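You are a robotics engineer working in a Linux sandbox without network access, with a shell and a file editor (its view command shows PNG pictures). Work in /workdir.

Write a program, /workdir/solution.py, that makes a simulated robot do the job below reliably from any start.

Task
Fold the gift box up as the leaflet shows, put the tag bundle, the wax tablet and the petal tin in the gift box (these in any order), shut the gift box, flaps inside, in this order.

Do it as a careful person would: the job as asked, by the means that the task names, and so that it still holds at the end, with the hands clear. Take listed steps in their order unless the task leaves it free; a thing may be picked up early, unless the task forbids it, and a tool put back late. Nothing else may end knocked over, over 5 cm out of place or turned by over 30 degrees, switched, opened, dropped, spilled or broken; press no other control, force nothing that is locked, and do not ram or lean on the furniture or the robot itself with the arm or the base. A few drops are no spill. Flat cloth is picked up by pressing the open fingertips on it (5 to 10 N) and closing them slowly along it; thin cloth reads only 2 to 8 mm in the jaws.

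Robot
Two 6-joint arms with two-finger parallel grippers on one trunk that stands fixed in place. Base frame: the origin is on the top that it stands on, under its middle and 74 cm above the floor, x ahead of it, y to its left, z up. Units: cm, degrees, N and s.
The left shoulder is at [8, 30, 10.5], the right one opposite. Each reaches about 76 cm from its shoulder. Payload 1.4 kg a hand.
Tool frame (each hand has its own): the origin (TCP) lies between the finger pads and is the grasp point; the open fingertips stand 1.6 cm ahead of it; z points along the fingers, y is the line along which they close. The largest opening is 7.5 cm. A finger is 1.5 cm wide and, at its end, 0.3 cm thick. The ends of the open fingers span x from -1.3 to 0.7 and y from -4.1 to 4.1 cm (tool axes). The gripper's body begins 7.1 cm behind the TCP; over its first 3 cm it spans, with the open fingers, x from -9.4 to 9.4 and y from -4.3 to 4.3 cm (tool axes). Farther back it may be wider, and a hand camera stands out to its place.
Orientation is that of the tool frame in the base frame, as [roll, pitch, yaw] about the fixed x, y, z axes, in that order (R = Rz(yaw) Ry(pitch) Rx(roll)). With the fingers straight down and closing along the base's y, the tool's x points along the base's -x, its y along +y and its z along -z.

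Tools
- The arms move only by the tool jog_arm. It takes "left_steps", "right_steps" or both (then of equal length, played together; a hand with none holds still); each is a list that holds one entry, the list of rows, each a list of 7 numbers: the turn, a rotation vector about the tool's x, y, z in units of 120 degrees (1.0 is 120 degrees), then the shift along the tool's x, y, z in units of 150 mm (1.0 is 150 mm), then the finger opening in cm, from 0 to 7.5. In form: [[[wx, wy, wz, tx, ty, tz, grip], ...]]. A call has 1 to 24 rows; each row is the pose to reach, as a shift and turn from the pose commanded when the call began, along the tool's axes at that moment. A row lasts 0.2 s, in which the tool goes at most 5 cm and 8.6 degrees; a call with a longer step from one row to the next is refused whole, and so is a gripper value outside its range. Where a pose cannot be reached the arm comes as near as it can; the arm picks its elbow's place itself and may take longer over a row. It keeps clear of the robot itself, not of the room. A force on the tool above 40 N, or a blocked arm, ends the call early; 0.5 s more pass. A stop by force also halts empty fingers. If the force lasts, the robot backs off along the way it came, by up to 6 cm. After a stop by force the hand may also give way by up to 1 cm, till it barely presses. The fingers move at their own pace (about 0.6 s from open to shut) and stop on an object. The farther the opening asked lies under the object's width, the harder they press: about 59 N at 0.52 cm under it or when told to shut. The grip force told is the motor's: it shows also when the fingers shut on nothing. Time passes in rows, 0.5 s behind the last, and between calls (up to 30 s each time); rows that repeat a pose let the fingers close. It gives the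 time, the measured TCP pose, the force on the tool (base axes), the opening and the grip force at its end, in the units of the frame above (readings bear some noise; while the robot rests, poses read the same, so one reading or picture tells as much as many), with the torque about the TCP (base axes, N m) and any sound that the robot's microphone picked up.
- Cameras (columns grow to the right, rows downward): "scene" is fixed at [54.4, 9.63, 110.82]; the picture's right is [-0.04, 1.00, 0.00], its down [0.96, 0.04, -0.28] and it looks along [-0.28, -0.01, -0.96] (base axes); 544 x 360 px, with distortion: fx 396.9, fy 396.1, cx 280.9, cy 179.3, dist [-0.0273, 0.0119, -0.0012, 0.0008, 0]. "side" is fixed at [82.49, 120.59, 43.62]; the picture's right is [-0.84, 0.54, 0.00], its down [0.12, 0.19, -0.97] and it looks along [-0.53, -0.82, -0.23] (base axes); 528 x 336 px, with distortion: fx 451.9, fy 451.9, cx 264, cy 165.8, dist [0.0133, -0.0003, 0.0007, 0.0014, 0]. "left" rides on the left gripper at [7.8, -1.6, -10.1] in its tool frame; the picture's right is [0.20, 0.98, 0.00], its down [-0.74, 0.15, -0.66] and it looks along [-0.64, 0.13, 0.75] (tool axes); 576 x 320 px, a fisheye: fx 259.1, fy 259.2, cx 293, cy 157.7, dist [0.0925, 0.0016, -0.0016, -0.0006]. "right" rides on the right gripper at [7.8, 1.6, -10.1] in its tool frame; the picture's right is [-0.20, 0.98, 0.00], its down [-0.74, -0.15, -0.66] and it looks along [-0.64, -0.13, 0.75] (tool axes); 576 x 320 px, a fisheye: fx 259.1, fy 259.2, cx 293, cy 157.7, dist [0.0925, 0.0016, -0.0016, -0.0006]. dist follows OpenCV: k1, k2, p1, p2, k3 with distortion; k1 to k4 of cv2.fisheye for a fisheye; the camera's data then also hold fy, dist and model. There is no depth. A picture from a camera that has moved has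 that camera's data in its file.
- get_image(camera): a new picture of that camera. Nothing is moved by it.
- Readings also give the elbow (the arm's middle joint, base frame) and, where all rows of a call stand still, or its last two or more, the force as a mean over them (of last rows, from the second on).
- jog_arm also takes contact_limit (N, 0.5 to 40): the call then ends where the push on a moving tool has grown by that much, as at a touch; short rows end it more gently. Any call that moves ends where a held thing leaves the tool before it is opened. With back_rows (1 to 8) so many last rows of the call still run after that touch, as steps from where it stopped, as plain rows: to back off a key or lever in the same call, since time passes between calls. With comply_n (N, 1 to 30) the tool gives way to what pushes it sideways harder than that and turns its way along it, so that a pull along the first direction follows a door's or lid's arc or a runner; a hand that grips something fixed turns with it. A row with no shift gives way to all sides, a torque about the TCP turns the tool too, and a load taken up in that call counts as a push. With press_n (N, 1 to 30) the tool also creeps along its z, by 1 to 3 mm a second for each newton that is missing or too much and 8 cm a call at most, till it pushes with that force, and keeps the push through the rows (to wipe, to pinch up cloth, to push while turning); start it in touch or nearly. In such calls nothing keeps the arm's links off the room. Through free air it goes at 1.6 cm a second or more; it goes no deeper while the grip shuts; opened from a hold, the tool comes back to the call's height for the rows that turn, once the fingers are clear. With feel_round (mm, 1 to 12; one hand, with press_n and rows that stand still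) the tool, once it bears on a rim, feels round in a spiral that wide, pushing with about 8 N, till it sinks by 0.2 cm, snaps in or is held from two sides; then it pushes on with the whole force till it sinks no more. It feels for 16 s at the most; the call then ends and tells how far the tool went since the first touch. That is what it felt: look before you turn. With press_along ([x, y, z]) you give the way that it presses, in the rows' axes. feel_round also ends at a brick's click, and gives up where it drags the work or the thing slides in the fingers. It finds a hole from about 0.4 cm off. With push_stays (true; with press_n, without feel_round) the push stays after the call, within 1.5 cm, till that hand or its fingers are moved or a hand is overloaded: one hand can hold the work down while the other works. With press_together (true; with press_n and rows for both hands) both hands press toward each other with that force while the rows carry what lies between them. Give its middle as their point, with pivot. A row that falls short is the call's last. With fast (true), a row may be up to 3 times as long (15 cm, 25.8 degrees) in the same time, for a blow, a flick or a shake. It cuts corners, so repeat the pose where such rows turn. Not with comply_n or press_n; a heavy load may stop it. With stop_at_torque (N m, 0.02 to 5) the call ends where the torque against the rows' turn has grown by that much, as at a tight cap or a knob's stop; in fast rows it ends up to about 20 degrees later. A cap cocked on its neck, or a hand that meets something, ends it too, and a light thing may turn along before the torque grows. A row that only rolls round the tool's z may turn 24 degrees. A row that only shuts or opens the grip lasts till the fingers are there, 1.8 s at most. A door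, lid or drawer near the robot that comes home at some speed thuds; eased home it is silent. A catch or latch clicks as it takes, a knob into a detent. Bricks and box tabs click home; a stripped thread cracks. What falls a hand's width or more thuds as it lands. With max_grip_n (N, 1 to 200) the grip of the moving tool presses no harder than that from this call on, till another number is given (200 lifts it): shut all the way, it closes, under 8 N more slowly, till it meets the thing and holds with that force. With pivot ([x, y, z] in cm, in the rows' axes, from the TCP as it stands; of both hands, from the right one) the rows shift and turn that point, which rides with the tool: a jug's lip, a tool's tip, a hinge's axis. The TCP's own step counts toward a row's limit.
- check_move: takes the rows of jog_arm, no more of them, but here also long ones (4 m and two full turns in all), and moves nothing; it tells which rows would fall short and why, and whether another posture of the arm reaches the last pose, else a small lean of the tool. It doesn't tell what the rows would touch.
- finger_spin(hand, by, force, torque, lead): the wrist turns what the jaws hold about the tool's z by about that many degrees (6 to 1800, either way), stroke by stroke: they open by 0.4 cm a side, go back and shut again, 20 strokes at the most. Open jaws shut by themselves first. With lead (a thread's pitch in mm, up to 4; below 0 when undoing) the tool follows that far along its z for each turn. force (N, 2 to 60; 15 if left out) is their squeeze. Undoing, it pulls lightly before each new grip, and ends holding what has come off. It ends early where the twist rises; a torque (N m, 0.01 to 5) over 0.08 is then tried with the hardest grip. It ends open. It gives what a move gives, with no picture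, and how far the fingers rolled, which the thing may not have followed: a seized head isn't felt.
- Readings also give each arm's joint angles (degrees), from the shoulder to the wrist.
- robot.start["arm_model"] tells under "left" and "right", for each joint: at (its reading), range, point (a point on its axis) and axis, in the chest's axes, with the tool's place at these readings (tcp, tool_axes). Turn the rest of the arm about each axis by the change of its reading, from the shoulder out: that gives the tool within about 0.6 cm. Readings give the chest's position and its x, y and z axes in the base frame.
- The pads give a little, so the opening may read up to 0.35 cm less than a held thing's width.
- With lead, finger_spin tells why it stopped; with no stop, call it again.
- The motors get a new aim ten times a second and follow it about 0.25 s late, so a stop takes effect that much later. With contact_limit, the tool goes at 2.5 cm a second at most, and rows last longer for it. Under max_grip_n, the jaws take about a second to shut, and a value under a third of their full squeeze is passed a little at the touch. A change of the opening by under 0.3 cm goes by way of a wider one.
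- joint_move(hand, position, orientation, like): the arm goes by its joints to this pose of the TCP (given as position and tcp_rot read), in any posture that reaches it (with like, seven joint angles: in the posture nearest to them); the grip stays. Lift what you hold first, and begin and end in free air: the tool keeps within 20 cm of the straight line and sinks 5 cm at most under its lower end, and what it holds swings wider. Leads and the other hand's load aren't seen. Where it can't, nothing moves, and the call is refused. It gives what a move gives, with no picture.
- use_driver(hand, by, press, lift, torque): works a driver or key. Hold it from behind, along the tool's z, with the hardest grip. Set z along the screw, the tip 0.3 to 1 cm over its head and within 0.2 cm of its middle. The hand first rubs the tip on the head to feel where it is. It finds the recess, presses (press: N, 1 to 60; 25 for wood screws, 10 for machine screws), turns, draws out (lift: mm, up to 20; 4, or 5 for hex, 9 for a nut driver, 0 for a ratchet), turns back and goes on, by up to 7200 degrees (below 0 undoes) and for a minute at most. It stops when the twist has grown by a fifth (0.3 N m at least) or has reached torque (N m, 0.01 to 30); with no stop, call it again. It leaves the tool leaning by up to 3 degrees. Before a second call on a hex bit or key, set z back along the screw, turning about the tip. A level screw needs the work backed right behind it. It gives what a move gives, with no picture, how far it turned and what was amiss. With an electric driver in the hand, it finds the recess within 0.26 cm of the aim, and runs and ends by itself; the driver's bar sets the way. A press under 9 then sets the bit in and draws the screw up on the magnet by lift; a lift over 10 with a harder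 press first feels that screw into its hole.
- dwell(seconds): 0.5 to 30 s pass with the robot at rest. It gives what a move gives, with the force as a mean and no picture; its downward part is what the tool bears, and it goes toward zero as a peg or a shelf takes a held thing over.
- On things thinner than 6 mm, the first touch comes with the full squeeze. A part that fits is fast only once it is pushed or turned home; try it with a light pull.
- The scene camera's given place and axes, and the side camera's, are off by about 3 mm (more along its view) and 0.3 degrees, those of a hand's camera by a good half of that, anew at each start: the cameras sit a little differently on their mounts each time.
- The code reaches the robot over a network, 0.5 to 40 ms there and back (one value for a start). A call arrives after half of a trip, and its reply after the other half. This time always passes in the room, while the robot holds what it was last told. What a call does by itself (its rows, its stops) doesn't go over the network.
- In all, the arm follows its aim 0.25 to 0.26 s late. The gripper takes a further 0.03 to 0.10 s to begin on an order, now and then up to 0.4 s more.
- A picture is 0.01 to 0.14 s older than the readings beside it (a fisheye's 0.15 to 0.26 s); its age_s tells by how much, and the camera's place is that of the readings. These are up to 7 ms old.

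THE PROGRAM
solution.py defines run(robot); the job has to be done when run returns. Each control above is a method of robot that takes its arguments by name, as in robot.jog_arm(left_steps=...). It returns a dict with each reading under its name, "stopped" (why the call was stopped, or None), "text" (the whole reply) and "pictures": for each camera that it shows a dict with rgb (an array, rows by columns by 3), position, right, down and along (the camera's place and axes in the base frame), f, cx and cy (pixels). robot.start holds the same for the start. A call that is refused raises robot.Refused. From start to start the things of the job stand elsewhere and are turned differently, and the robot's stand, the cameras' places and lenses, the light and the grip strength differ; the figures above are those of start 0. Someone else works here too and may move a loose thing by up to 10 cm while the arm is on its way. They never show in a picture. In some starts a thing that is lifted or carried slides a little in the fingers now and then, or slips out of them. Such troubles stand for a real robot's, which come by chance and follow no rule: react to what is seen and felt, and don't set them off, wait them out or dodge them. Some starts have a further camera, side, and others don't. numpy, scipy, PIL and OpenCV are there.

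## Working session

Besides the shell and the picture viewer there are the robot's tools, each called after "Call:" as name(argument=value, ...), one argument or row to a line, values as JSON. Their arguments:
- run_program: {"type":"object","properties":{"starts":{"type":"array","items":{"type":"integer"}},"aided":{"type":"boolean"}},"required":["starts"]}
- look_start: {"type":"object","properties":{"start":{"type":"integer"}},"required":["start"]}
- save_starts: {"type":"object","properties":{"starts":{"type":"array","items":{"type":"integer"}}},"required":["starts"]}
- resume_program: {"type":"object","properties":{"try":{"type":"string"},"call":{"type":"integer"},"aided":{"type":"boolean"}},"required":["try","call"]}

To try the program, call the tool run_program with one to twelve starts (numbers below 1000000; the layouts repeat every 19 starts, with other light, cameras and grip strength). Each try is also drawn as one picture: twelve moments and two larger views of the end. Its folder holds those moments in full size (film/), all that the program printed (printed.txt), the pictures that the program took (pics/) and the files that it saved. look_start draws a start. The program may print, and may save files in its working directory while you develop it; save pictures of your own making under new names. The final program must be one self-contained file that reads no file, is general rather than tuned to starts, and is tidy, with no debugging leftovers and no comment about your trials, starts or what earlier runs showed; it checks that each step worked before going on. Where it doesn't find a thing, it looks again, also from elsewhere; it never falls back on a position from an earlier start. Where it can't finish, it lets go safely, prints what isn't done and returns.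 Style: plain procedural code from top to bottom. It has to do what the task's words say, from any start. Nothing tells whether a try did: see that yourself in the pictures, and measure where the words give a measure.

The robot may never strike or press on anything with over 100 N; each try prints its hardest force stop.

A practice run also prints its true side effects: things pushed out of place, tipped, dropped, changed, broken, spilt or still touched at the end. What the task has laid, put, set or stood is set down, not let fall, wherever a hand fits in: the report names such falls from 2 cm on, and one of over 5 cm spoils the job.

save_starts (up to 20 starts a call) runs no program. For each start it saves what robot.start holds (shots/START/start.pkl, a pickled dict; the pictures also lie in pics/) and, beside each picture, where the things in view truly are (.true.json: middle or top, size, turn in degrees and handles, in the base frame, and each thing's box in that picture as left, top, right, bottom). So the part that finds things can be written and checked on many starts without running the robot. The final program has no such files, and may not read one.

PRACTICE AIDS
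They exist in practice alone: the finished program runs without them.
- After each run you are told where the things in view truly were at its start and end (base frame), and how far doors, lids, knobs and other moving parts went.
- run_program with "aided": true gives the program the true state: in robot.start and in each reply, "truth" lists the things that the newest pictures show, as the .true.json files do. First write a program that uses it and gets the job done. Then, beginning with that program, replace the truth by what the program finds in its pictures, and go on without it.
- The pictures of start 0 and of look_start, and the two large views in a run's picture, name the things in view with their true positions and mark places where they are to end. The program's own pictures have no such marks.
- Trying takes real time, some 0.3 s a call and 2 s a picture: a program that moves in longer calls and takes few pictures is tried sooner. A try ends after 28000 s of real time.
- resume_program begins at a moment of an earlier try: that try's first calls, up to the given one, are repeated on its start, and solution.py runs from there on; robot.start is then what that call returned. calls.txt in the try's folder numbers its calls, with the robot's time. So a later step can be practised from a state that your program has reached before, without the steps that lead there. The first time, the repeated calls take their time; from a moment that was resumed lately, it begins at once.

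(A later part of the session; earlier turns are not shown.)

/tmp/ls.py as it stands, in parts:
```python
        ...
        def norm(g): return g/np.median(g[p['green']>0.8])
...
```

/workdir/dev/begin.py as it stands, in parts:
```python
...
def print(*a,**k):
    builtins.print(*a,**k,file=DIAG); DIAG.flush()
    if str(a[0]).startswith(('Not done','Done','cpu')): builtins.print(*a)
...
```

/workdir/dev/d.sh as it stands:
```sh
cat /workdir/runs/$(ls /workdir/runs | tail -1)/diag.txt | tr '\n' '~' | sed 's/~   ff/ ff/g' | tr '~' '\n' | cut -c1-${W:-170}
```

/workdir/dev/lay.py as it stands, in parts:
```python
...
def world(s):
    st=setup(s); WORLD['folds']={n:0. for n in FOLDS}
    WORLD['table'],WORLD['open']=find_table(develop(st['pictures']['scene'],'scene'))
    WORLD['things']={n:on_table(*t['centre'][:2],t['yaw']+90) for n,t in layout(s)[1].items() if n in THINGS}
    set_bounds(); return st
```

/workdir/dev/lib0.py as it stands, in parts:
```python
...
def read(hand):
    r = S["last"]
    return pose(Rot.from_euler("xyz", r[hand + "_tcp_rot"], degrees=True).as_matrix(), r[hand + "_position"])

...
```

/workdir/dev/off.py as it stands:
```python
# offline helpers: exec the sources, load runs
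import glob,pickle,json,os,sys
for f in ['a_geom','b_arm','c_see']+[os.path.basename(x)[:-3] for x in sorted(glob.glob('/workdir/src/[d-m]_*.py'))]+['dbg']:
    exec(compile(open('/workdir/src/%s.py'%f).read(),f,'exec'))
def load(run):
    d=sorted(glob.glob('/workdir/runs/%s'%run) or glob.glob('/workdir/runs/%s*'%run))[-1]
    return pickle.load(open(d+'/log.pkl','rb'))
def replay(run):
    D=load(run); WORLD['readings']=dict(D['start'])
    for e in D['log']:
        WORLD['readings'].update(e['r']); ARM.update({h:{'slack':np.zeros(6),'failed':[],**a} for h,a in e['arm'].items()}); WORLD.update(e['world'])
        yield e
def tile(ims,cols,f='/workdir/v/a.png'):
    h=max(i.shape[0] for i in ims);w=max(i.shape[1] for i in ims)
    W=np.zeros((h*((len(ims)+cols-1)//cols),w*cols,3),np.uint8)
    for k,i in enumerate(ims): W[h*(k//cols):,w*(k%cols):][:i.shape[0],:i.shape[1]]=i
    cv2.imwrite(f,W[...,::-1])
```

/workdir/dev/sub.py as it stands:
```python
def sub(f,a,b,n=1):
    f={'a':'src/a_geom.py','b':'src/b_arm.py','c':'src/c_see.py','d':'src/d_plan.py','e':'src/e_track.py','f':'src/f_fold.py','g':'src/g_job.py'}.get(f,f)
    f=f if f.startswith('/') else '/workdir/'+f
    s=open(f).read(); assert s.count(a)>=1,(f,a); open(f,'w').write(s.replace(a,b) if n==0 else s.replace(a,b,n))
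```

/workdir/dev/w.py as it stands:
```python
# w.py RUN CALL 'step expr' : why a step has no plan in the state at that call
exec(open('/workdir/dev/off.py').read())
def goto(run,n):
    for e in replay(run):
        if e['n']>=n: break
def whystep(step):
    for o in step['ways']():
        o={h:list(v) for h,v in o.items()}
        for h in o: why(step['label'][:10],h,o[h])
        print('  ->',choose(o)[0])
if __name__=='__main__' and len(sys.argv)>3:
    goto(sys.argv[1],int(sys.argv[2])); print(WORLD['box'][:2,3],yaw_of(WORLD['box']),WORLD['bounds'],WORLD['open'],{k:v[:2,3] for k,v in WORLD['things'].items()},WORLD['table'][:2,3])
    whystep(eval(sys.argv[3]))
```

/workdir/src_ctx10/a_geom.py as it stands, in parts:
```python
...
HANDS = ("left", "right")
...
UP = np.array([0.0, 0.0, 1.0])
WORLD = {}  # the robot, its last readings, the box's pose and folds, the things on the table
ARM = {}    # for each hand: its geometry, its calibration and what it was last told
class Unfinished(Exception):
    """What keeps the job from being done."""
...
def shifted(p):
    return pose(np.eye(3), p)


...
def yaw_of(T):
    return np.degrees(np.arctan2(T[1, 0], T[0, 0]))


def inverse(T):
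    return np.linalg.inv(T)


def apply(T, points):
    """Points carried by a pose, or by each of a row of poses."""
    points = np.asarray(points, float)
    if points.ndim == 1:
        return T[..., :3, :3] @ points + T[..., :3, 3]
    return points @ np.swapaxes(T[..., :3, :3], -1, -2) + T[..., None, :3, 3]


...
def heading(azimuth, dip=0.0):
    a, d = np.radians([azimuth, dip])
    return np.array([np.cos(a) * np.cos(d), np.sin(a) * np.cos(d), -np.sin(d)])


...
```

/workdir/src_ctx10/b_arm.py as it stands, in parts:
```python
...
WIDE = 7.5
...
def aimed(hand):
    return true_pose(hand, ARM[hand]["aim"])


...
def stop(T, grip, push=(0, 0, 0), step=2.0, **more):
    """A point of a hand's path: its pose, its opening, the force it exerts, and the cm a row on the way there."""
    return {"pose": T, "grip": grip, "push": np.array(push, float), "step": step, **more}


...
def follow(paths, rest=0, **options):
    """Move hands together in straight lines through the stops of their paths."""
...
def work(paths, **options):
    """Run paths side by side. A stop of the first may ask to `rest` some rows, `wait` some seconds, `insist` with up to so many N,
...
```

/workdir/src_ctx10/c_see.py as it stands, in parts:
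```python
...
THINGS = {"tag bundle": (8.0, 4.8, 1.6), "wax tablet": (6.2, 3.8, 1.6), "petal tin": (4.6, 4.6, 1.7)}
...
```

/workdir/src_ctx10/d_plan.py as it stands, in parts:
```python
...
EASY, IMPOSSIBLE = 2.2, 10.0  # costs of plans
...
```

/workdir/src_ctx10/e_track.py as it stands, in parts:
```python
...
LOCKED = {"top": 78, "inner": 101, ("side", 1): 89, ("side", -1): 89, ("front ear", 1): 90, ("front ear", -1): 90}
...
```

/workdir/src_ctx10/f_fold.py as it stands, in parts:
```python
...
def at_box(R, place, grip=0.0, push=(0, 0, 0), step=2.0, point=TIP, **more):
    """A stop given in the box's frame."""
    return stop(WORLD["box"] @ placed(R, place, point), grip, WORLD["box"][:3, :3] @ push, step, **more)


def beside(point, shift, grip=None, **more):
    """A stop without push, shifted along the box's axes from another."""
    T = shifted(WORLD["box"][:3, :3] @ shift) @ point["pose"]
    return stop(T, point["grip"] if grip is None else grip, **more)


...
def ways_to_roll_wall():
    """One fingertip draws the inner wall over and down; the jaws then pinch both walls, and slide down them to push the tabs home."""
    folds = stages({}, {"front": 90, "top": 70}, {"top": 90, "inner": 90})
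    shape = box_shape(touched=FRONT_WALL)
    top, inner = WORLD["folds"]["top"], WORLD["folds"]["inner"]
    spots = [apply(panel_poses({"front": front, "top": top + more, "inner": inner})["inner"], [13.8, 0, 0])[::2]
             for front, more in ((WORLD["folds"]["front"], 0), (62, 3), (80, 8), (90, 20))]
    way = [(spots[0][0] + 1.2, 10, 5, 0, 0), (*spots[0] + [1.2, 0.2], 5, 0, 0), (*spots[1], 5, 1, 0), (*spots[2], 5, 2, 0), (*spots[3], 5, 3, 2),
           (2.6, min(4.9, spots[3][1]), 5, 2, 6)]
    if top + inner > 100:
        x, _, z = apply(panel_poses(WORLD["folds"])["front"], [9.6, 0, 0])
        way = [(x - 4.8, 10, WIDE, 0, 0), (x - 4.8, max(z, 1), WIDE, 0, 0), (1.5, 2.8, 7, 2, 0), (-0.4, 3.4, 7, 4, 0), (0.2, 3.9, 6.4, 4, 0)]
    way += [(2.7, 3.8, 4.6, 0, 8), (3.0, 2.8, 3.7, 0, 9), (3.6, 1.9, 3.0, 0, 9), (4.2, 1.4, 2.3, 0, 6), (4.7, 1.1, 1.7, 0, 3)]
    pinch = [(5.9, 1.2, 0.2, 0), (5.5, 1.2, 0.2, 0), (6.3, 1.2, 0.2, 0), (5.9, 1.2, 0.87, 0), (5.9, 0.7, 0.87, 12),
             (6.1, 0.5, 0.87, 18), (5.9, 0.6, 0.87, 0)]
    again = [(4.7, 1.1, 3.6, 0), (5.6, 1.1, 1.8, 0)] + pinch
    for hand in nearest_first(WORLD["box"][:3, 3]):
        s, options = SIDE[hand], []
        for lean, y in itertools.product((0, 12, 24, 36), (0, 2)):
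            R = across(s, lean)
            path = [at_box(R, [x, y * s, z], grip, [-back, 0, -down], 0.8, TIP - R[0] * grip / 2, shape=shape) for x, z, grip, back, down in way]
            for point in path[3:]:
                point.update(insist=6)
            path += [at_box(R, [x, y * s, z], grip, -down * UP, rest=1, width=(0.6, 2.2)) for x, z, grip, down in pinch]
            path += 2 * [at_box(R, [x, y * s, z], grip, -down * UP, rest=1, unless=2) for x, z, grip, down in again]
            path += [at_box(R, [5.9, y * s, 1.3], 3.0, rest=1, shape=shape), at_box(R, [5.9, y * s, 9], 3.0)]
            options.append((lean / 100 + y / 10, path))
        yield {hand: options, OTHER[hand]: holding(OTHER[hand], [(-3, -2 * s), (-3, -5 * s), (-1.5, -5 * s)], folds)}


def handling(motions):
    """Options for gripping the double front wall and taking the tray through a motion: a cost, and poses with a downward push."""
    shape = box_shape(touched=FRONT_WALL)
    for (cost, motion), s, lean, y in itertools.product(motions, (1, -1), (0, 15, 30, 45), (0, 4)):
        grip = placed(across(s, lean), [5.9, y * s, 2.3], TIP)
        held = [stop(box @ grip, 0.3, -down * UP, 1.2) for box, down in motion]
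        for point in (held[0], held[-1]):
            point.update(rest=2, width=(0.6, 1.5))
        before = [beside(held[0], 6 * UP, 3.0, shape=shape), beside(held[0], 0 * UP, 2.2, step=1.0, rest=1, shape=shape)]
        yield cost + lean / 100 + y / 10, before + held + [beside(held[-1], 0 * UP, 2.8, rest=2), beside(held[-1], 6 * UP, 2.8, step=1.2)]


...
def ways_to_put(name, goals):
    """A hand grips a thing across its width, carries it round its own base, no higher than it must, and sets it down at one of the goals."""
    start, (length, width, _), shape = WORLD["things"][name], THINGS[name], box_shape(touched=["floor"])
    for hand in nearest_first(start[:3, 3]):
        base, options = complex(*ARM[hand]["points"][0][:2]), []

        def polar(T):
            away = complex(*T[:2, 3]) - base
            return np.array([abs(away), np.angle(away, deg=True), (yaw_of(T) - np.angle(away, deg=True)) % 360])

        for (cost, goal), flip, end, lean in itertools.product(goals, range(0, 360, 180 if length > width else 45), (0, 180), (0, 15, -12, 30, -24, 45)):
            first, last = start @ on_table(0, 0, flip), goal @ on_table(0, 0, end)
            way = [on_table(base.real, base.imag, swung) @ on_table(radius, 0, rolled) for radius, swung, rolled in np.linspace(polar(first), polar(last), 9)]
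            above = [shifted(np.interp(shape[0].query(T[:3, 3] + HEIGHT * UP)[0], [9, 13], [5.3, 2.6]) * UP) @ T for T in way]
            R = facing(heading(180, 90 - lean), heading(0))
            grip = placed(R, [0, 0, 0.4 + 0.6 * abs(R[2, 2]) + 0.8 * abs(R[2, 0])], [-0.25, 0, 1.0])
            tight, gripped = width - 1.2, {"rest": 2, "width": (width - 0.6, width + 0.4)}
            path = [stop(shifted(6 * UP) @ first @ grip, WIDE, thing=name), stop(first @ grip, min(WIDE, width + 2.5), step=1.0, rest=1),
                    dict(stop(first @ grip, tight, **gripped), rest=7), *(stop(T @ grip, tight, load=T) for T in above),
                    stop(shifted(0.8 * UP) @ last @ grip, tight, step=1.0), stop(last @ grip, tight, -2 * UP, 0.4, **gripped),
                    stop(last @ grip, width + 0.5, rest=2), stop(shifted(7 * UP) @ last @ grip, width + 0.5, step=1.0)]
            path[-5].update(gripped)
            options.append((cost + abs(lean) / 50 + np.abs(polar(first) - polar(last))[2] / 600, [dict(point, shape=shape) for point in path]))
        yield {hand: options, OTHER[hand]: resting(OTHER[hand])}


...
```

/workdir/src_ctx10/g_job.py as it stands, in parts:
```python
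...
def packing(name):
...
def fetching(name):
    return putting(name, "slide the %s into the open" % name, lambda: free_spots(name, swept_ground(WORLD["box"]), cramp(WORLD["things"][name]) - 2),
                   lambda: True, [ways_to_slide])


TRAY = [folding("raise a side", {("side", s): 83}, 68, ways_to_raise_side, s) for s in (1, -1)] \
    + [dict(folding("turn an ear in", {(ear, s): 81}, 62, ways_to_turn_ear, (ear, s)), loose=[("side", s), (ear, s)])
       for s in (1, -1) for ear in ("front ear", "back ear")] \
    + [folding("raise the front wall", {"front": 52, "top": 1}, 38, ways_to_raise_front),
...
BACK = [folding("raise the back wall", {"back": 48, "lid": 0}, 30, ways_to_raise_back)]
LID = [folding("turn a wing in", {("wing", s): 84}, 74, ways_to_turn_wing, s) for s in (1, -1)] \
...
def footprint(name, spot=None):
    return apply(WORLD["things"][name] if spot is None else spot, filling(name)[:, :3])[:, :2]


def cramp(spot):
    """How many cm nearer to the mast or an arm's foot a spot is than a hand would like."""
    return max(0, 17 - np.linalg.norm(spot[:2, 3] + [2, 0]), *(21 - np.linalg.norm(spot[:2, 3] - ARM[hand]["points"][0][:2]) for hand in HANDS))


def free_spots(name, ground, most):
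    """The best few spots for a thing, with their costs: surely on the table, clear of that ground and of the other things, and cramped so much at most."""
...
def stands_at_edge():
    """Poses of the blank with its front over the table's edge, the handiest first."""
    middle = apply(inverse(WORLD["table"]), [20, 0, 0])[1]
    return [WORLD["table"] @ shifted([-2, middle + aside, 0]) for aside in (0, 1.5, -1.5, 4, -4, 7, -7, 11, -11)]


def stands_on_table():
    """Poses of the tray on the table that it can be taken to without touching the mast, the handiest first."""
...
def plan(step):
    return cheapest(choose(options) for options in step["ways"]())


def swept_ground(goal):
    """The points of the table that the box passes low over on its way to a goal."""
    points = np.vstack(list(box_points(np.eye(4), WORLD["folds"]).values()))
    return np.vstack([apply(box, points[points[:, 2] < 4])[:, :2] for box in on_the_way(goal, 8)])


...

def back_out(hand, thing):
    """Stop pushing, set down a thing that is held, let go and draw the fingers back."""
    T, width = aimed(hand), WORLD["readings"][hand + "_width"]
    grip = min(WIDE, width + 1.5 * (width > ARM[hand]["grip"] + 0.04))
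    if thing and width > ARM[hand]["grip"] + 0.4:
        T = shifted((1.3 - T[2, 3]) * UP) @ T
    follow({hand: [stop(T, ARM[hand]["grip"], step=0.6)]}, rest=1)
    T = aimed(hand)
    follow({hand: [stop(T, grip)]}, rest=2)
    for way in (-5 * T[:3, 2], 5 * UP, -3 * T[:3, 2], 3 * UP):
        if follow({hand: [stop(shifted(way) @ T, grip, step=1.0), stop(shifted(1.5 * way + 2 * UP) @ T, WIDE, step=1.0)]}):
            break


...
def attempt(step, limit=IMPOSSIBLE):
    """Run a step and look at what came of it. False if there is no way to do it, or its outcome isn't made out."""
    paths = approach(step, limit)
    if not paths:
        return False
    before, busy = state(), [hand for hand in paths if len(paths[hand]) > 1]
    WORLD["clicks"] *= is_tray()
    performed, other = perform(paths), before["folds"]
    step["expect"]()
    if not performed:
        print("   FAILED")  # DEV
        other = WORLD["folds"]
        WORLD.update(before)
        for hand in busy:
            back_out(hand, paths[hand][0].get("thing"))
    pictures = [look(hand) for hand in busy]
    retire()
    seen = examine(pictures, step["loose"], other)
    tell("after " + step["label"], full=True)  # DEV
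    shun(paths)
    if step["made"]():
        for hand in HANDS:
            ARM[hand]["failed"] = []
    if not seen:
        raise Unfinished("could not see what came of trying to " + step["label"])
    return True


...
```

```bash
cd /workdir; cat > dev/x21.py <<'E'
def after_survey():
    h='right'; R=(inverse(WORLD['box'])@aimed(h))[:3,:3]
    for g,F in ((0.81,22),(0.81,22),(0,0)):
        seq=[(5.9,1.0,1.5,0),(5.9,2.4,1.5,-4),(5.9,2.2,g,0),(5.9,1.6,g,F*.6),(5.9,1.0,g,F*.9),(6.1,0.6,g,F),(5.7,0.6,g,F),(5.9,0.8,g,0)]
        if not g: seq=[(5.9,1,3,0),(5.9,6,3,0),(5.9,6,0.3,0),(5.9,4.6,0.3,0),(5.9,4.5,0.3,8),(5.9,4.5,0.3,14),(5.9,4.5,0.3,20),(5.9,4.6,0.3,0)]
        path=[at_box(R,[x,0,z],g,-d*UP,rest=1) for x,z,g,d in seq]
        for s in path:
            work({h:[s]},max_grip_n=200); print('   ff',WORLD['readings'][h+'_finger_force'])
        if WORLD['clicks']>1: break
    raise Unfinished('exp')
E
dev/mk.sh x21 052_start21 291; grep -n -A22 '^CARD\|^FRONT' src/c_see.py | head -40
```

```text
5:CARD = 0.3
6:FRONT, FLANK, HEIGHT = 6.25, 9.15, 4.3
7-THINGS = {"tag bundle": (8.0, 4.8, 1.6), "wax tablet": (6.2, 3.8, 1.6), "petal tin": (4.6, 4.6, 1.7)}
8-# Corners of a finger (y from its pad outward) and of half the gripper's body, as the hand's own camera sees them.
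9-FINGER_CORNERS = np.array([[0.3, 0, 1.6], [-0.6, 0, 1.6], [-0.6, 0.4, 1.6], [0.6, 0, -6.5], [0.6, 2.2, -4.2], [0.6, 2.2, -6.5], [-9, 0, -5], [-3, 2.2, -3]])
10-PALM_CORNERS = np.array([[0.8, 0, -6.4], [0.8, 4.5, -6.4], [0.8, 4.5, -12], [0.8, 0, -12]])
11-
12-
13-def mirrored(half):
14-    return half + [(x, -y) for x, y in half[::-1]]
15-
16-
17-def cut_pattern():
18-    """For each panel: its parent, a point and the direction of its crease, and its outline when flat."""
19-    panels = {
20-        "floor": (None, (0, 0), (1, 0), mirrored([(FRONT, FLANK), (-FRONT, FLANK)])),
21-        "front": ("floor", (FRONT, 0), (0, -1), mirrored([(10.55, 9.3), (FRONT, 9.3)])),
22-        "top": ("front", (10.55, 0), (0, -1), mirrored([(11.25, 8.85), (10.55, 8.85)])),
23-        "inner": ("top", (11.25, 0), (0, -1),
24-                  mirrored([(15.22, 3.4), (15.5, 3.6), (15.5, 6.5), (15.22, 6.7), (15.22, 8.65), (11.25, 8.85)])),
25-        "back": ("floor", (-FRONT, 0), (0, 1), mirrored([(-FRONT, 9.3), (-10.55, 9.3)])),
26-        "lid": ("back", (-10.55, 0), (0, 1), mirrored([(-10.55, 8.7), (-22.1, 8.7)])),
27-        "flap": ("lid", (-22.1, 0), (0, 1), mirrored([(-22.1, 8.1), (-25.48, 7.0)])),
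28-    }
```

Call:
resume_program(
  try="052_start21",
  call=291,
  aided=true,
)

```text
start 21: the program ran to its end; ended at 894 s after 24 calls; force stops 0; side effects: gift box is still touched; gift box roll is still touched; picture: runs/057_start21/film.png
truly, at the start (base frame, cm): gift box middle [16.7, 13.4, 0.2], turned 93.0 degrees; tag bundle middle [22.4, -10.7, 0.8], turned -106.0 degrees; gift box inside top [16.6, 13.4, 0.3], turned 93.0 degrees; wax tablet middle [0.9, -9.8, 0.8], turned -106.0 degrees; petal tin middle [17.5, 41.4, 0.9], turned -114.0 degrees; gift box right front ear middle [24.8, 25.1, 0.2], turned to -0.0 degrees (shut 90.0, open 0.0); gift box inner wall middle [30.1, 14.0, 0.2], turned to -0.0 degrees (shut 90.0, open 0.0); gift box wall top middle [27.6, 13.9, 0.2], turned to -0.0 degrees (shut 90.0, open 0.0); gift box front wall middle [25.2, 13.8, 0.2], turned to -0.0 degrees (shut 90.0, open 0.0); gift box right side middle [16.2, 24.7, 0.2], turned to 0.0 degrees (shut 90.0, open 0.0); gift box left front ear middle [25.9, 2.5, 0.2], turned to -0.0 degrees (shut 90.0, open 0.0); gift box right back ear middle [7.9, 24.3, 0.2], turned to 0.0 degrees (shut 90.0, open 0.0); gift box left side middle [17.3, 2.1, 0.2], turned to 0.0 degrees (shut 90.0, open 0.0); gift box back wall middle [8.3, 13.0, 0.2], turned to -0.0 degrees (shut 90.0, open 0.0); gift box right lid wing middle [-0.3, 22.9, 0.2], turned to 0.0 degrees (shut 90.0, open 0.0); gift box left back ear middle [8.9, 1.7, 0.2], turned to 0.0 degrees (shut 90.0, open 0.0)
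truly, at the end (base frame, cm): gift box middle [29.7, 0.1, 0.1], turned 89.0 degrees; tag bundle middle [25.6, -22.6, 0.8], turned -105.0 degrees; gift box inside top [29.5, 0.1, 0.3], turned 89.0 degrees; wax tablet middle [0.9, -9.8, 0.8], turned -106.0 degrees; petal tin middle [17.5, 41.4, 0.9], turned -114.0 degrees; gift box wall top middle [35.7, -0.1, 4.5], turned to 82.6 degrees (shut 90.0, open 0.0); gift box inner wall middle [35.3, -0.1, 2.4], turned to 96.3 degrees (shut 90.0, open 0.0); gift box front wall middle [36.0, -0.1, 2.3], turned to 89.4 degrees (shut 90.0, open 0.0); gift box right back ear middle [23.6, 7.0, 2.3], turned to 82.1 degrees (shut 90.0, open 0.0); gift box back wall middle [21.3, 0.2, 0.2], turned to 0.2 degrees (shut 90.0, open 0.0); gift box left front ear middle [35.5, -6.6, 2.3], turned to 89.5 degrees (shut 90.0, open 0.0); gift box right side middle [29.9, 9.3, 2.3], turned to 88.7 degrees (shut 90.0, open 0.0); gift box left back ear middle [23.3, -6.6, 2.3], turned to 82.8 degrees (shut 90.0, open 0.0); gift box left side middle [29.5, -9.1, 2.3], turned to 88.7 degrees (shut 90.0, open 0.0); gift box lid middle [13.4, 0.4, 0.2], turned to -0.2 degrees (shut 90.0, open 0.0); gift box right lid wing middle [13.3, 10.7, 0.2], turned to 0.4 degrees (shut 90.0, open 0.0)
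truly, parts that move: gift box right front ear turns from 90 (shut) to 0 (open) degrees: -0 at the start, -0 to -0 on the way, -0 at the end; gift box inner wall turns from 90 (shut) to 0 (open) degrees: -0 at the start, -0 to 114.3 on the way, 96.3 at the end; gift box wall top turns from 90 (shut) to 0 (open) degrees: -0 at the start, -0 to 82.6 on the way, 82.6 at the end; gift box front wall turns from 90 (shut) to 0 (open) degrees: -0 at the start, -0 to 90.5 on the way, 89.4 at the end; gift box right side turns from 90 (shut) to 0 (open) degrees: 0 at the start, 0 to 88.7 on the way, 88.7 at the end; gift box left front ear turns from 90 (shut) to 0 (open) degrees: -0 at the start, -0 to 90 on the way, 89.5 at the end; gift box right back ear turns from 90 (shut) to 0 (open) degrees: 0 at the start, 0 to 82.1 on the way, 82.1 at the end; gift box left side turns from 90 (shut) to 0 (open) degrees: 0 at the start, 0 to 88.7 on the way, 88.7 at the end
Not done: exp.
cpu 0 calls 24 time 894
```

```bash
cd /workdir; sh dev/d.sh
```

```text
[292]   1: FE-=90 BE+=82 BE-=83 S+=88 S-=88 FW=89 WT=62 IW=109 | r tip(5.5 -0.1 0.7) d(-0.3 -0.1 -0.3) F(-2 -3 -1) w1.56 ff 2.0
[293]   1: WT=61 IW=107 | r tip(5.7 -0.1 2.1) d(-0.1 -0.0 -0.3) F(-1 1 -9) w1.57 ff 2.0
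[294]   1: WT=66 IW=114 | r tip(5.9 -0.1 2.1) d(0.1 -0.1 -0.1) F(6 6 2) w0.90 ff 21.5
[295]   1: FW=90 | r tip(5.8 -0.1 1.8) d(-0.0 -0.1 0.2) F(3 -0 19) w0.87 ff 21.4
[296]   1: WT=68 IW=112 | r tip(5.8 -0.5 1.4) d(-0.1 -0.4 0.4) F(1 1 26) w0.88 ff 21.8
[297]   1: box(0.1 0.1 -0.2) WT=71 IW=109 | r tip(5.6 -0.4 1.0) d(-0.4 -0.4 0.4) F(-1 -2 27) w0.88 ff 21.9
[298]   1: box(0.1 0.2 -0.1) WT=73 IW=108 | r tip(5.5 -0.5 0.9) d(-0.1 -0.3 0.3) F(3 -1 28) w0.91 ff 23.5
[299]   1: box(0.2 0.2 -0.1) | r tip(5.9 -0.1 1.8) d(0.2 0.1 1.0) F(-5 -4 4) w0.86 ff 21.8
[300]   1: box(0.2 0.2 -0.1) FW=90 IW=106 | r tip(5.6 -0.0 1.1) d(-0.1 0.1 0.1) F(-2 -1 2) w1.49 ff 0.0
[301]   1: box(0.2 0.2 -0.1) | r tip(6.2 0.4 3.4) d(0.5 0.5 0.9) F(-0 0 -3) w1.49 ff 0.1
[302]   1: box(0.2 0.2 -0.1) IW=108 | r tip(5.9 0.3 3.2) d(0.2 0.5 1.0) F(2 3 8) w0.93 ff 7.7
[303]   1: box(0.2 0.2 -0.1) WT=77 IW=104 | r tip(6.0 -0.1 1.1) d(0.2 0.0 -0.5) F(1 0 14) w0.91 ff 7.4
[304]   1: box(0.2 0.2 -0.1) | r tip(5.5 -0.3 0.0) d(-0.1 -0.2 -1.0) F(2 0 19) w0.92 ff 8.6
[305]   1: box(0.2 0.2 -0.1) | r tip(5.8 -0.3 0.2) d(-0.0 -0.2 -0.4) F(-1 1 16) w0.92 ff 7.7
[306]   1: box(0.2 0.2 -0.1) | r tip(5.5 -0.3 0.0) d(0.0 -0.2 -0.6) F(5 2 20) w0.92 ff 8.2
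[307]   1: box(0.2 0.2 -0.1) WT=74 IW=106 | r tip(6.0 0.0 0.6) d(0.3 0.2 -0.2) F(-5 -3 -6) w0.92 ff 7.9
[308]   1: box(0.2 0.2 -0.1) WT=73 | r tip(5.5 -0.1 0.8) d(-0.2 0.0 -0.2) F(1 -0 -3) w3.03 ff 0.0
[309]   1: box(0.2 0.2 -0.1) | r tip(5.8 -0.2 5.8) d(0.1 -0.1 -0.2) F(-1 0 -3) w3.03 ff 0.1
[310]   1: box(0.2 0.2 -0.1) | r tip(5.5 -0.1 5.7) d(-0.2 0.1 -0.3) F(6 4 1) w0.27 ff 0.0
[311]   1: box(0.2 0.2 -0.1) | r tip(5.6 -0.4 4.9) d(-0.1 -0.2 0.3) F(5 4 4) w0.27 ff 0.0
   [312] heard: click, click
[312]   1: box(0.2 0.2 -0.1) WT=81 IW=98 | r tip(5.4 -0.3 4.7) d(-0.3 -0.2 0.2) F(1 -0 13) w0.23 ff 0.0
[313]   1: box(0.2 0.2 -0.1) | r tip(5.5 -0.5 4.6) d(-0.1 -0.4 0.1) F(0 2 18) w0.23 ff 0.1
[314]   1: box(0.2 0.2 -0.1) WT=82 IW=97 | r tip(5.2 -0.5 4.3) d(-0.5 -0.4 -0.2) F(0 -1 21) w0.24 ff 0.0
[315]   1: box(0.2 0.2 -0.1) | r tip(5.6 -0.3 4.8) d(-0.1 -0.2 0.2) F(-4 -3 1) w0.24 ff 0.0
Not done: exp.
cpu 0 calls 24 time 894
```

```bash
cd /workdir; cat > /tmp/e.py <<'E'
exec(open('/workdir/dev/sub.py').read())
sub('f','''    """One fingertip draws the inner wall over and down; the jaws then pinch both walls, and slide down them to push the tabs home."""''',
'''    """One fingertip draws the inner wall over and down; the jaws then pinch both walls, and slide down them to push the tabs home.
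    Unless these click, the jaws slide down again, then more firmly, and at last press on the wall's top."""''')
sub('f','''    again = [(4.7, 1.1, 3.6, 0), (5.6, 1.1, 1.8, 0)] + pinch
''','''    again = [(4.7, 1.1, 3.6, 0), (5.6, 1.1, 1.8, 0), *pinch, (5.9, 1, 1.5, 0), (5.9, 2.4, 1.5, -4), (5.9, 2.2, 0.78, 0), (5.9, 1.6, 0.78, 13),
             (5.9, 1, 0.78, 20), (6.1, 0.6, 0.78, 22), (5.7, 0.6, 0.78, 22), (5.9, 0.8, 0.78, 0)]
    atop = [(5.9, 6, 0.3, 0), (5.9, 4.6, 0.3, 0), (5.9, 4.5, 0.3, 11)]
''')
sub('f','''            for point in path[3:]:
                point.update(insist=6)
''','''            for k, point in enumerate(path[3:]):
                point.update(insist=np.array([1, 1, 6]) if k in (2, 3) else 6)
''')
sub('f','''            path += 2 * [at_box(R, [x, y * s, z], grip, -down * UP, rest=1, unless=2) for x, z, grip, down in again]
            path += [at_box(R, [5.9, y * s, 1.3], 3.0, rest=1, shape=shape), at_box(R, [5.9, y * s, 9], 3.0)]
            options.append((lean / 100 + y / 10, path))
''','''            path += [at_box(R, [x, y * s, z], grip, -down * UP, rest=1, unless=2) for x, z, grip, down in again]
            path += [at_box(R, [5.9, y * s, 1.3], 3.0, rest=1, shape=shape), at_box(R, [5.9, y * s, 7], 3.0, rest=0)]
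            path += [at_box(R, [x, y * s, z], grip, -down * UP, rest=1, unless=2) for x, z, grip, down in atop]
            options.append((lean / 100 + y / 10, path + [at_box(R, [5.9, y * s, 9], 3.0)]))
''')
sub('f','''before = [beside(held[0], 6 * UP, 3.0, shape=shape),''','''before = [beside(held[0], 6 * UP, 3.0, shape=shape, lifts=True),''')
sub('f','''@ first @ grip, WIDE, thing=name),''','''@ first @ grip, WIDE, thing=name, lifts=True),''')
sub('g','''{(ear, s): 81}, 62, ways_to_turn_ear, (ear, s)), loose=[("side", s), (ear, s)])
       for s in (1, -1) for ear in ("front ear", "back ear")]''','''{(ear, s): 81}, least, ways_to_turn_ear, (ear, s)), loose=[("side", s), (ear, s)])
       for s in (1, -1) for ear, least in (("front ear", 66), ("back ear", 76))]''')
sub('g','''def back_out(hand, thing):
    """Stop pushing, set down a thing that is held, let go and draw the fingers back."""
    T, width = aimed(hand), WORLD["readings"][hand + "_width"]
    grip = min(WIDE, width + 1.5 * (width > ARM[hand]["grip"] + 0.04))
    if thing and width > ARM[hand]["grip"] + 0.4:
        T = shifted((1.3 - T[2, 3]) * UP) @ T
    follow({hand: [stop(T, ARM[hand]["grip"], step=0.6)]}, rest=1)
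''','''def back_out(hand, path):
    """Stop pushing, take what has been lifted back the way it came, let go and draw the fingers back."""
    poses, width = [aimed(hand)], WORLD["readings"][hand + "_width"]
    grip = min(WIDE, width + 1.5 * (width > ARM[hand]["grip"] + 0.04))
    if "lifts" in path[0] and width > ARM[hand]["grip"] + 0.4:
        reached = np.argmin([np.linalg.norm(point["pose"] - poses[0]) + 0.6 * k for k, point in enumerate(path[2:])])
        poses = [point["pose"] for point in path[reached + 2:1:-1]]
    follow({hand: [stop(T, ARM[hand]["grip"], step=1.0) for T in poses]}, rest=1)
''')
sub('g','''back_out(hand, paths[hand][0].get("thing"))''','''back_out(hand, paths[hand])''')
sub('g','''cramp(WORLD["things"][name]) - 2),''','''max(0, cramp(WORLD["things"][name]) - 2)),''')
sub('g','''    """How many cm nearer to the mast or an arm's foot a spot is than a hand would like."""
    return max(0, 17 - np.linalg.norm(spot[:2, 3] + [2, 0]), *(21 - np.linalg.norm(spot[:2, 3] - ARM[hand]["points"][0][:2]) for hand in HANDS))''',
'''    """How many cm nearer to the mast or an arm's foot, or farther to the side, a spot is than a hand would like."""
    place = spot[:2, 3]
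    return max(0, 17 - np.linalg.norm(place + [2, 0]), abs(place[1]) - 44, *(21 - np.linalg.norm(place - ARM[hand]["points"][0][:2]) for hand in HANDS))''')
E
python3 /tmp/e.py; export OMP_NUM_THREADS=1; python3 dev/w.py 052_start37 434 'fetching("tag bundle")' | cut -c1-200; cat dev/lay.py; cat dev/smap.py | head -30
```

```text
[18.63 -8.69] -104.56725169892088 (np.float64(-37.9744146324105), np.float64(-61.5), np.float64(89.02)) {1: np.True_, -1: np.False_} {'tag bundle': array([ 13.75, -47.75]), 'wax tablet': array([13.85,
WHY slide the  r 0.1 c=1.40  [-47 -21 131  62  93 -58] [-47 -21 131  62  93 -58]
WHY slide the  r 0.1 c=0.40  [-51 -22 132  62  93 -63] [-51 -22 132  62  93 -63]
WHY slide the  l 0.2 c=0.00  [ 0  9 76 74 89  0] [ 0  9 76 74 89  0]
WHY slide the  l 0.2 c=0.40  [-19   9  76  74  89   0] [-19   9  76  74  89   0]
  -> 0.6039378940383476
WHY slide the  l 143.7 c=1.25 joints -13.0 table -9.5 lag -50.9 itself -1.8 palm -1.5 [ 88 129 -99 156 100 -72] [ 88 133 -99 152 100 -72]
WHY slide the  l 143.7 c=1.31 joints -13.0 table -9.5 lag -50.9 itself -1.8 palm -1.5 [ 88 129 -99 156 100 -72] [ 88 133 -99 152 100 -72]
WHY slide the  r 0.3 c=0.00  [ 0 10 73 76 89  0] [ 0 10 73 76 89  0]
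WHY slide the  r 0.3 c=0.40  [-19  10  73  76  89   0] [-19  10  73  76  89   0]
  -> inf
exec(open('/workdir/dev/off.py').read())
def layout(s):
    th={}
    for f in glob.glob('/workdir/shots/%d/pics/*.true.json'%s):
        for t in json.load(open(f))['things']: th[t['name']]=t
    return true_box(list(th.values())),th
def setup(s):
    st=pickle.load(open('/workdir/shots/%d/start.pkl'%s,'rb'))
    WORLD.update(readings=dict(st), slip=np.zeros(6), folds={}, clicks=0)
    for h in HANDS: set_up_arm(h,st)
    WORLD['box']=layout(s)[0]
    return st
def world(s):
    st=setup(s); WORLD['folds']={n:0. for n in FOLDS}
    WORLD['table'],WORLD['open']=find_table(develop(st['pictures']['scene'],'scene'))
    WORLD['things']={n:on_table(*t['centre'][:2],t['yaw']+90) for n,t in layout(s)[1].items() if n in THINGS}
    set_bounds(); return st
exec(open('/workdir/dev/lay.py').read())
world(2); WORLD['things']={}; out={}
for st in TRAY: st['expect']()
F0={**WORLD['folds'],**LOCKED}; bw=int(sys.argv[1])
for yaw in range(-135,1,15):
  for x in (18,21,23.5):
    for y in range(-16,9,4):
        WORLD['box']=on_table(x,y,yaw); WORLD['folds']={**F0,'back':bw}; c=[]
        for st in LID+SHUT:
            c.append(plan(st)[0]); st['expect']()
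        out[x,y,yaw]=c
  pickle.dump(out,open('/tmp/smap%d.pkl'%bw,'wb'))
```

```bash
cd /workdir; export OMP_NUM_THREADS=1; cat dev/jumps.py; timeout 550 python3 dev/jumps.py '048_*' '050_*' '052_*' | cut -c1-200
```

```text
import pickle,glob,sys,numpy as np
for d in sorted(sum([glob.glob('/workdir/runs/%s'%g) for g in sys.argv[1:]],[])):
    try: L=pickle.load(open(d+'/log.pkl','rb'))['log']
    except: continue
    last={}; R={}
    for e in L:
        R.update(e['r'])
        for t in e['r'].get('truth',[]) or []:
            if t['name'] in ('tag bundle','wax tablet','petal tin'):
                c=np.array(t['centre']); near=min(np.linalg.norm(c-R[h+'_position']) for h in ('left','right'))
                if t['name'] in last and np.linalg.norm(c-last[t['name']])>1 and near>5:
                    b=[x for x in e['r']['truth'] if x['name']=='gift box']
                    if not (c[2]>0.85 and t['name']=='tag bundle') and t['foot_top_z'][0]<0.1: print(d[14:],e['n'],t['name'],last[t['name']],c,'hand %.0f'%near)
                last[t['name']]=c
050_start24 439 tag bundle [  0.9 -14.5   0.8] [  9.4 -12.7   0.8] hand 9
050_start30 364 tag bundle [ 14.6 -21.1   0.8] [  6.4 -21.3   0.8] hand 17
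052_start0 417 wax tablet [ 27.2 -32.1   0.8] [ 32.7 -34.2   0.8] hand 9
052_start20 411 tag bundle [ 23.5 -33.3   0.8] [ 18.4 -31.7   0.8] hand 9
052_start26 427 petal tin [16.9 18.8  0.9] [16.4 10.2  0.8] hand 12
052_start26 436 petal tin [16.4 10.2  0.9] [16.7 11.7  0.9] hand 8
052_start27 392 wax tablet [ 13.2 -50.4   0.8] [ 18.  -48.1   0.8] hand 6
052_start28 42 tag bundle [ 7.4 -9.7  0.8] [ -0.4 -11.7   0.8] hand 11
```

```bash
cd /workdir; export OMP_NUM_THREADS=1 OPENBLAS_NUM_THREADS=1; cat > dev/fmap.py <<'E'
# fmap.py seed n : can a thing that was moved by up to 10 cm be packed (directly or after sliding)?
exec(open('/workdir/dev/lay.py').read())
def case(s,name,xy=None,rng=None):
    world(s)
    for st in TRAY: st['expect']()
    WORLD['folds']={**WORLD['folds'],**LOCKED}; WORLD['box']=stands_at_edge()[0]
    T=WORLD['things'][name]
    if xy is None: xy=T[:2,3]+rng.uniform(5,10)*heading(rng.uniform(0,360))[:2]
    T=T.copy(); T[:2,3]=xy; WORLD['things'][name]=T
    for st in BACK+LID: st['expect']()
    WORLD['box']=next(stands_on_table())
    for o in THINGS:
        if o!=name and cdist(swept_ground(WORLD['box']),footprint(o)).min()<2.4:
            sp=free_spots(o,swept_ground(WORLD['box']),5)
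            if sp: WORLD['things'][o]=sp[0][1]
    return T
def chainof(name):
    out=[]
    for k in range(3):
        c=plan(packing(name))[0]; out.append(c)
        if c<5: return True,out
        f=fetching(name); c2,p=plan(f); out.append(c2)
        if c2>=IMPOSSIBLE: return c<IMPOSSIBLE,out
        WORLD['things'][name]=[x['load'] for x in next(iter(p.values())) if 'load' in x][-1]
    return False,out
if __name__=='__main__' and len(sys.argv)==3:
  rng=np.random.default_rng(int(sys.argv[1]))
  for k in range(int(sys.argv[2])):
    s=int(rng.integers(19)); name=list(THINGS)[rng.integers(3)]
    T=case(s,name,None,rng); fp=footprint(name)
    if cdist(swept_ground(WORLD['box']),fp).min()<1.5 or np.linalg.norm(fp,axis=1).min()<5.5 or min(np.abs(fp-[6,y]).max(1).min() for y in(30,-30))<4.5 or apply(inverse(WORLD['table']),T[:3,3])[0]>-3 or min(cdist(fp,footprint(o)).min() for o in THINGS if o!=name)<2.5: continue
    ok,out=chainof(name)
    print('OK ' if ok else 'BAD',s,name[:3],T[:2,3],'%.0f'%yaw_of(T),np.round(out,1),flush=True)
E
(timeout 560 python3 dev/fmap.py 1 400 > /tmp/f1.txt 2>&1 &) ; timeout 560 python3 dev/fmap.py 2 400 > /tmp/f2.txt 2>&1; cat /tmp/f[12].txt | grep -c OK; cat /tmp/f[12].txt | grep -v OK | sort -k2n
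```

```text
167
BAD 0 pet [23.69 27.86] 27 [inf 0.4 inf 0.4 inf 0.4]
BAD 0 pet [23.82 28.36] 27 [inf 0.4 inf 0.4 inf 0.4]
BAD 0 pet [25.47 31.55] 27 [inf 0.4 inf 0.4 inf 0.4]
BAD 0 pet [26.52 27.97] 27 [inf 0.4 inf 0.4 inf 0.4]
BAD 0 pet [30.58 15.87] 27 [inf 0.4 inf 0.4 inf 0.4]
BAD 0 wax [ 21.59 -39.14] 123 [inf 0.5 inf 0.5 inf 0.4]
BAD 1 pet [ 5.67 10.65] -86 [inf 1.8 inf 1.9 inf 2.1]
BAD 1 pet [ 9.43 18.03] -86 [inf 2.1 inf 0.5 inf 0.4]
BAD 1 pet [10.33 18.56] -86 [inf 1.9 inf 0.4 inf 0.4]
BAD 1 pet [14.17  4.5 ] -86 [inf inf]
BAD 1 pet [18.26 10.2 ] -86 [inf 0.6 inf 0.6 inf 0.4]
BAD 1 pet [8.75 4.29] -86 [inf 2.8 inf 2.4 inf 1.2]
BAD 2 pet [15.88 36.45] -24 [inf  1. inf inf]
BAD 2 pet [19.77 32.82] -24 [inf 1.  inf 1.5 inf inf]
BAD 2 pet [19.83 48.04] -24 [inf 0.5 inf 0.4 inf inf]
BAD 2 wax [ -0.92 -16.78] -16 [inf 1.4 inf inf]
BAD 2 wax [ -2.21 -15.97] -16 [inf inf]
BAD 2 wax [ -6.17 -15.3 ] -16 [inf inf]
BAD 2 wax [-3.75 -6.56] -16 [ inf  2.1 16.4  inf]
BAD 2 wax [-5.89 -8.82] -16 [ inf  1.1 18.   inf]
BAD 3 pet [-1.92 17.86] -132 [inf 0.6 inf 0.2 inf 0.2]
BAD 4 pet [11.11  1.55] -114 [inf 2.8 inf 0.7 inf 0.5]
BAD 4 pet [14.57 13.79] -114 [inf 0.5 inf 0.4 inf 0.4]
BAD 4 pet [18.96 12.18] -114 [inf 0.4 inf 0.4 inf 0.4]
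BAD 4 pet [23.58 10.88] -114 [inf 0.4 inf 0.4 inf 0.4]
BAD 4 pet [8.74 0.9 ] -114 [inf 4.7 inf 0.9 inf 0.5]
BAD 5 pet [17.85 23.23] 177 [inf 1.  inf 0.7 inf 0.9]
BAD 5 pet [18.09 26.24] 177 [inf 1.2 inf 0.8 inf 1.2]
BAD 5 pet [19.87 20.14] 177 [inf 0.5 inf 0.4 inf 0.4]
BAD 5 pet [20.55 20.49] 177 [inf 0.6 inf 0.5 inf 0.4]
BAD 5 pet [20.58 33.43] 177 [inf 1.  inf 0.9 inf inf]
BAD 5 pet [23.18 36.91] 177 [inf 0.4 inf 1.  inf 1. ]
BAD 5 tag [  1.42 -20.77] -67 [ inf  3.3 16.8  1.8  inf  inf]
BAD 5 tag [  3.45 -19.18] -67 [inf 3.1 inf inf]
BAD 5 tag [  8.39 -20.28] -67 [inf 4.9 inf inf]
BAD 5 tag [ -4.96 -18.62] -67 [inf 1.2 inf inf]
BAD 5 tag [-1.28 -9.1 ] -67 [inf 1.8 inf inf]
BAD 6 pet [11.48 10.11] -66 [inf 0.7 inf 0.4 inf 0.4]
BAD 6 pet [13.39  9.69] -66 [inf 0.6 inf 0.4 inf 0.4]
BAD 6 pet [16.84 20.97] -66 [inf 0.7 inf 0.4 inf 0.4]
BAD 6 pet [19.45  8.62] -66 [inf 0.8 inf 0.4 inf 0.4]
BAD 6 pet [19.59 20.43] -66 [inf 0.5 inf 0.4 inf 0.4]
BAD 6 pet [22.27  7.09] -66 [inf 1.9 inf 0.4 inf 0.4]
BAD 6 pet [26.19 12.08] -66 [inf 0.4 inf 0.4 inf 0.4]
BAD 6 wax [ 21.08 -43.58] -21 [inf inf]
BAD 7 pet [10.01 22.41] 163 [inf 3.6 inf 0.4 inf 0.4]
BAD 7 pet [10.67 22.41] 163 [inf 2.7 inf 0.4 inf 0.4]
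BAD 7 pet [11.79 13.74] 163 [inf 0.7 inf 0.4 inf 0.4]
BAD 7 pet [11.93 20.15] 163 [inf 1.4 inf 0.4 inf 0.4]
BAD 7 pet [15.45 25.92] 163 [inf 1.2 inf 0.4 inf 0.4]
BAD 7 pet [16.52 25.13] 163 [inf 1.  inf 0.4 inf 0.4]
BAD 7 pet [17.42 28.24] 163 [inf 1.  inf 0.4 inf 0.4]
BAD 7 pet [18.23 11.87] 163 [inf 0.4 inf 0.4 inf 0.4]
BAD 7 pet [20.8  10.04] 163 [inf 0.5 inf 0.4 inf 0.4]
BAD 7 pet [21.   10.64] 163 [inf 0.4 inf 0.4 inf 0.4]
BAD 7 tag [  5.   -42.95] 179 [inf 2.4 inf inf]
BAD 8 pet [20.32 22.5 ] 121 [inf 0.6 inf 0.4 inf 0.4]
BAD 8 pet [23.24 12.78] 121 [inf 0.4 inf 0.4 inf 0.4]
BAD 8 pet [23.35 22.82] 121 [inf 0.4 inf 0.4 inf 0.4]
BAD 8 pet [23.75 12.1 ] 121 [inf 0.4 inf 0.4 inf 0.4]
BAD 8 pet [25.68 12.57] 121 [inf 0.4 inf 0.4 inf 0.4]
BAD 8 pet [25.81 11.48] 121 [inf 0.4 inf 0.4 inf 0.4]
BAD 8 pet [28.17 21.2 ] 121 [inf 0.4 inf 0.4 inf 0.4]
BAD 8 pet [29.  13.7] 121 [inf 0.4 inf 0.4 inf 0.4]
BAD 9 pet [16.66 37.66] 31 [inf 1.1 inf 1.2 inf 0.4]
BAD 9 pet [20.49 39.67] 31 [inf 0.5 inf 1.1 inf 0.4]
BAD 9 pet [25.96 28.45] 31 [inf 0.7 inf 0.4 inf 0.4]
BAD 10 pet [15.38 14.15] 22 [inf 0.5 inf 0.4 inf 0.4]
BAD 10 pet [16.06  9.77] 22 [inf 0.6 inf 0.4 inf 0.4]
BAD 10 pet [19.13 21.5 ] 22 [inf 0.6 inf 0.4 inf 0.4]
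BAD 10 pet [26.28 18.08] 22 [inf 0.4 inf 0.4 inf 0.4]
BAD 10 pet [26.33 17.63] 22 [inf 0.4 inf 0.4 inf 0.4]
BAD 10 wax [ -3.08 -41.25] -120 [inf 1.1 inf inf]
BAD 10 wax [ -3.24 -42.9 ] -120 [inf 0.9 inf inf]
BAD 11 pet [24.51 25.48] -39 [inf 0.8 inf 1.2 inf 0.7]
BAD 11 pet [25.03 22.  ] -39 [inf 0.8 inf 0.5 inf 0.7]
BAD 11 pet [27.29 32.06] -39 [inf 2.1 inf 0.8 inf 0.8]
BAD 11 tag [ 15.76 -26.91] 62 [inf 2.8 inf 1.1 inf inf]
BAD 12 pet [ 3.73 15.23] 165 [inf 0.9 inf 0.2 inf 0.2]
BAD 12 pet [ 4.65 19.23] 165 [inf inf]
BAD 12 pet [ 8.9  22.57] 165 [inf inf]
BAD 12 pet [-1.28 15.61] 165 [inf 0.5 inf 0.2 inf 0.2]
BAD 12 pet [-9.94 22.85] 165 [inf 0.3 inf 0.2 inf 0.2]
BAD 13 pet [17.21 11.31] -70 [inf 0.4 inf 0.4 inf 0.4]
BAD 13 pet [20.56 16.08] -70 [inf 0.4 inf 0.4 inf 0.4]
BAD 13 pet [20.58 18.36] -70 [inf 0.4 inf 0.4 inf 0.4]
BAD 13 pet [26.05 13.66] -70 [inf 0.4 inf 0.4 inf 0.4]
BAD 13 pet [27.6  12.44] -70 [inf 0.4 inf 0.4 inf 0.4]
BAD 13 tag [  6.99 -38.08] -19 [inf inf]
BAD 13 tag [  7.2  -53.48] -19 [inf 1.9 inf inf]
BAD 13 tag [ -0.18 -46.71] -19 [inf inf]
BAD 13 tag [ -0.43 -43.14] -19 [inf inf]
BAD 14 pet [17.36 13.59] 44 [inf 0.4 inf 0.4 inf 0.4]
BAD 14 pet [23.54 22.49] 44 [inf 0.4 inf 0.4 inf 0.4]
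BAD 14 pet [23.62  6.52] 44 [inf 2.2 inf 0.4 inf 0.4]
BAD 14 pet [25.43 22.01] 44 [inf 0.4 inf 0.4 inf 0.4]
BAD 14 pet [26.78 21.42] 44 [inf 0.4 inf 0.4 inf 0.4]
BAD 14 pet [27.63 10.16] 44 [inf 0.5 inf 0.4 inf 0.4]
BAD 15 pet [ 5.07 39.71] 53 [inf inf]
BAD 15 pet [12.91 39.34] 53 [inf 1.2 inf 1.2 inf 0.6]
BAD 15 pet [17.3  41.15] 53 [inf 0.6 inf 0.4 inf 2.1]
BAD 16 pet [16.64  3.54] -68 [inf inf]
BAD 16 pet [17.03  6.27] -68 [inf 3.3 inf 0.4 inf 0.4]
BAD 16 pet [19.69  8.96] -68 [inf 0.7 inf 0.4 inf 0.4]
BAD 16 pet [20.63 16.43] -68 [inf 0.4 inf 0.4 inf 0.4]
BAD 17 pet [11.23 11.04] 73 [inf 0.7 inf 0.4 inf 0.4]
BAD 17 pet [14.93 20.2 ] 73 [inf 0.8 inf 0.4 inf 0.4]
BAD 17 pet [20.99 18.01] 73 [inf 0.4 inf 0.4 inf 0.4]
BAD 17 pet [21.12 18.44] 73 [inf 0.4 inf 0.4 inf 0.4]
BAD 17 pet [22.91 12.77] 73 [inf 0.4 inf 0.4 inf 0.4]
BAD 17 pet [23.12 13.19] 73 [inf 0.4 inf 0.4 inf 0.4]
BAD 17 pet [23.68 14.95] 73 [inf 0.4 inf 0.4 inf 0.4]
BAD 17 wax [ 12.21 -47.13] -66 [inf inf]
BAD 18 pet [16.64 19.64] -122 [inf 0.7 inf 0.4 inf 0.4]
BAD 18 pet [18.18 15.54] -122 [inf 0.4 inf 0.4 inf 0.4]
BAD 18 pet [18.87  6.93] -122 [inf 2.1 inf 0.4 inf 0.4]
BAD 18 pet [21.39 22.05] -122 [inf 0.5 inf 0.4 inf 0.4]
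BAD 18 pet [25.58 24.03] -122 [inf 0.4 inf 0.4 inf 0.4]
BAD 18 pet [26.43  5.92] -122 [inf 4.3 inf 0.4 inf 0.4]
BAD 18 pet [26.58 19.51] -122 [inf 0.4 inf 0.4 inf 0.4]
```

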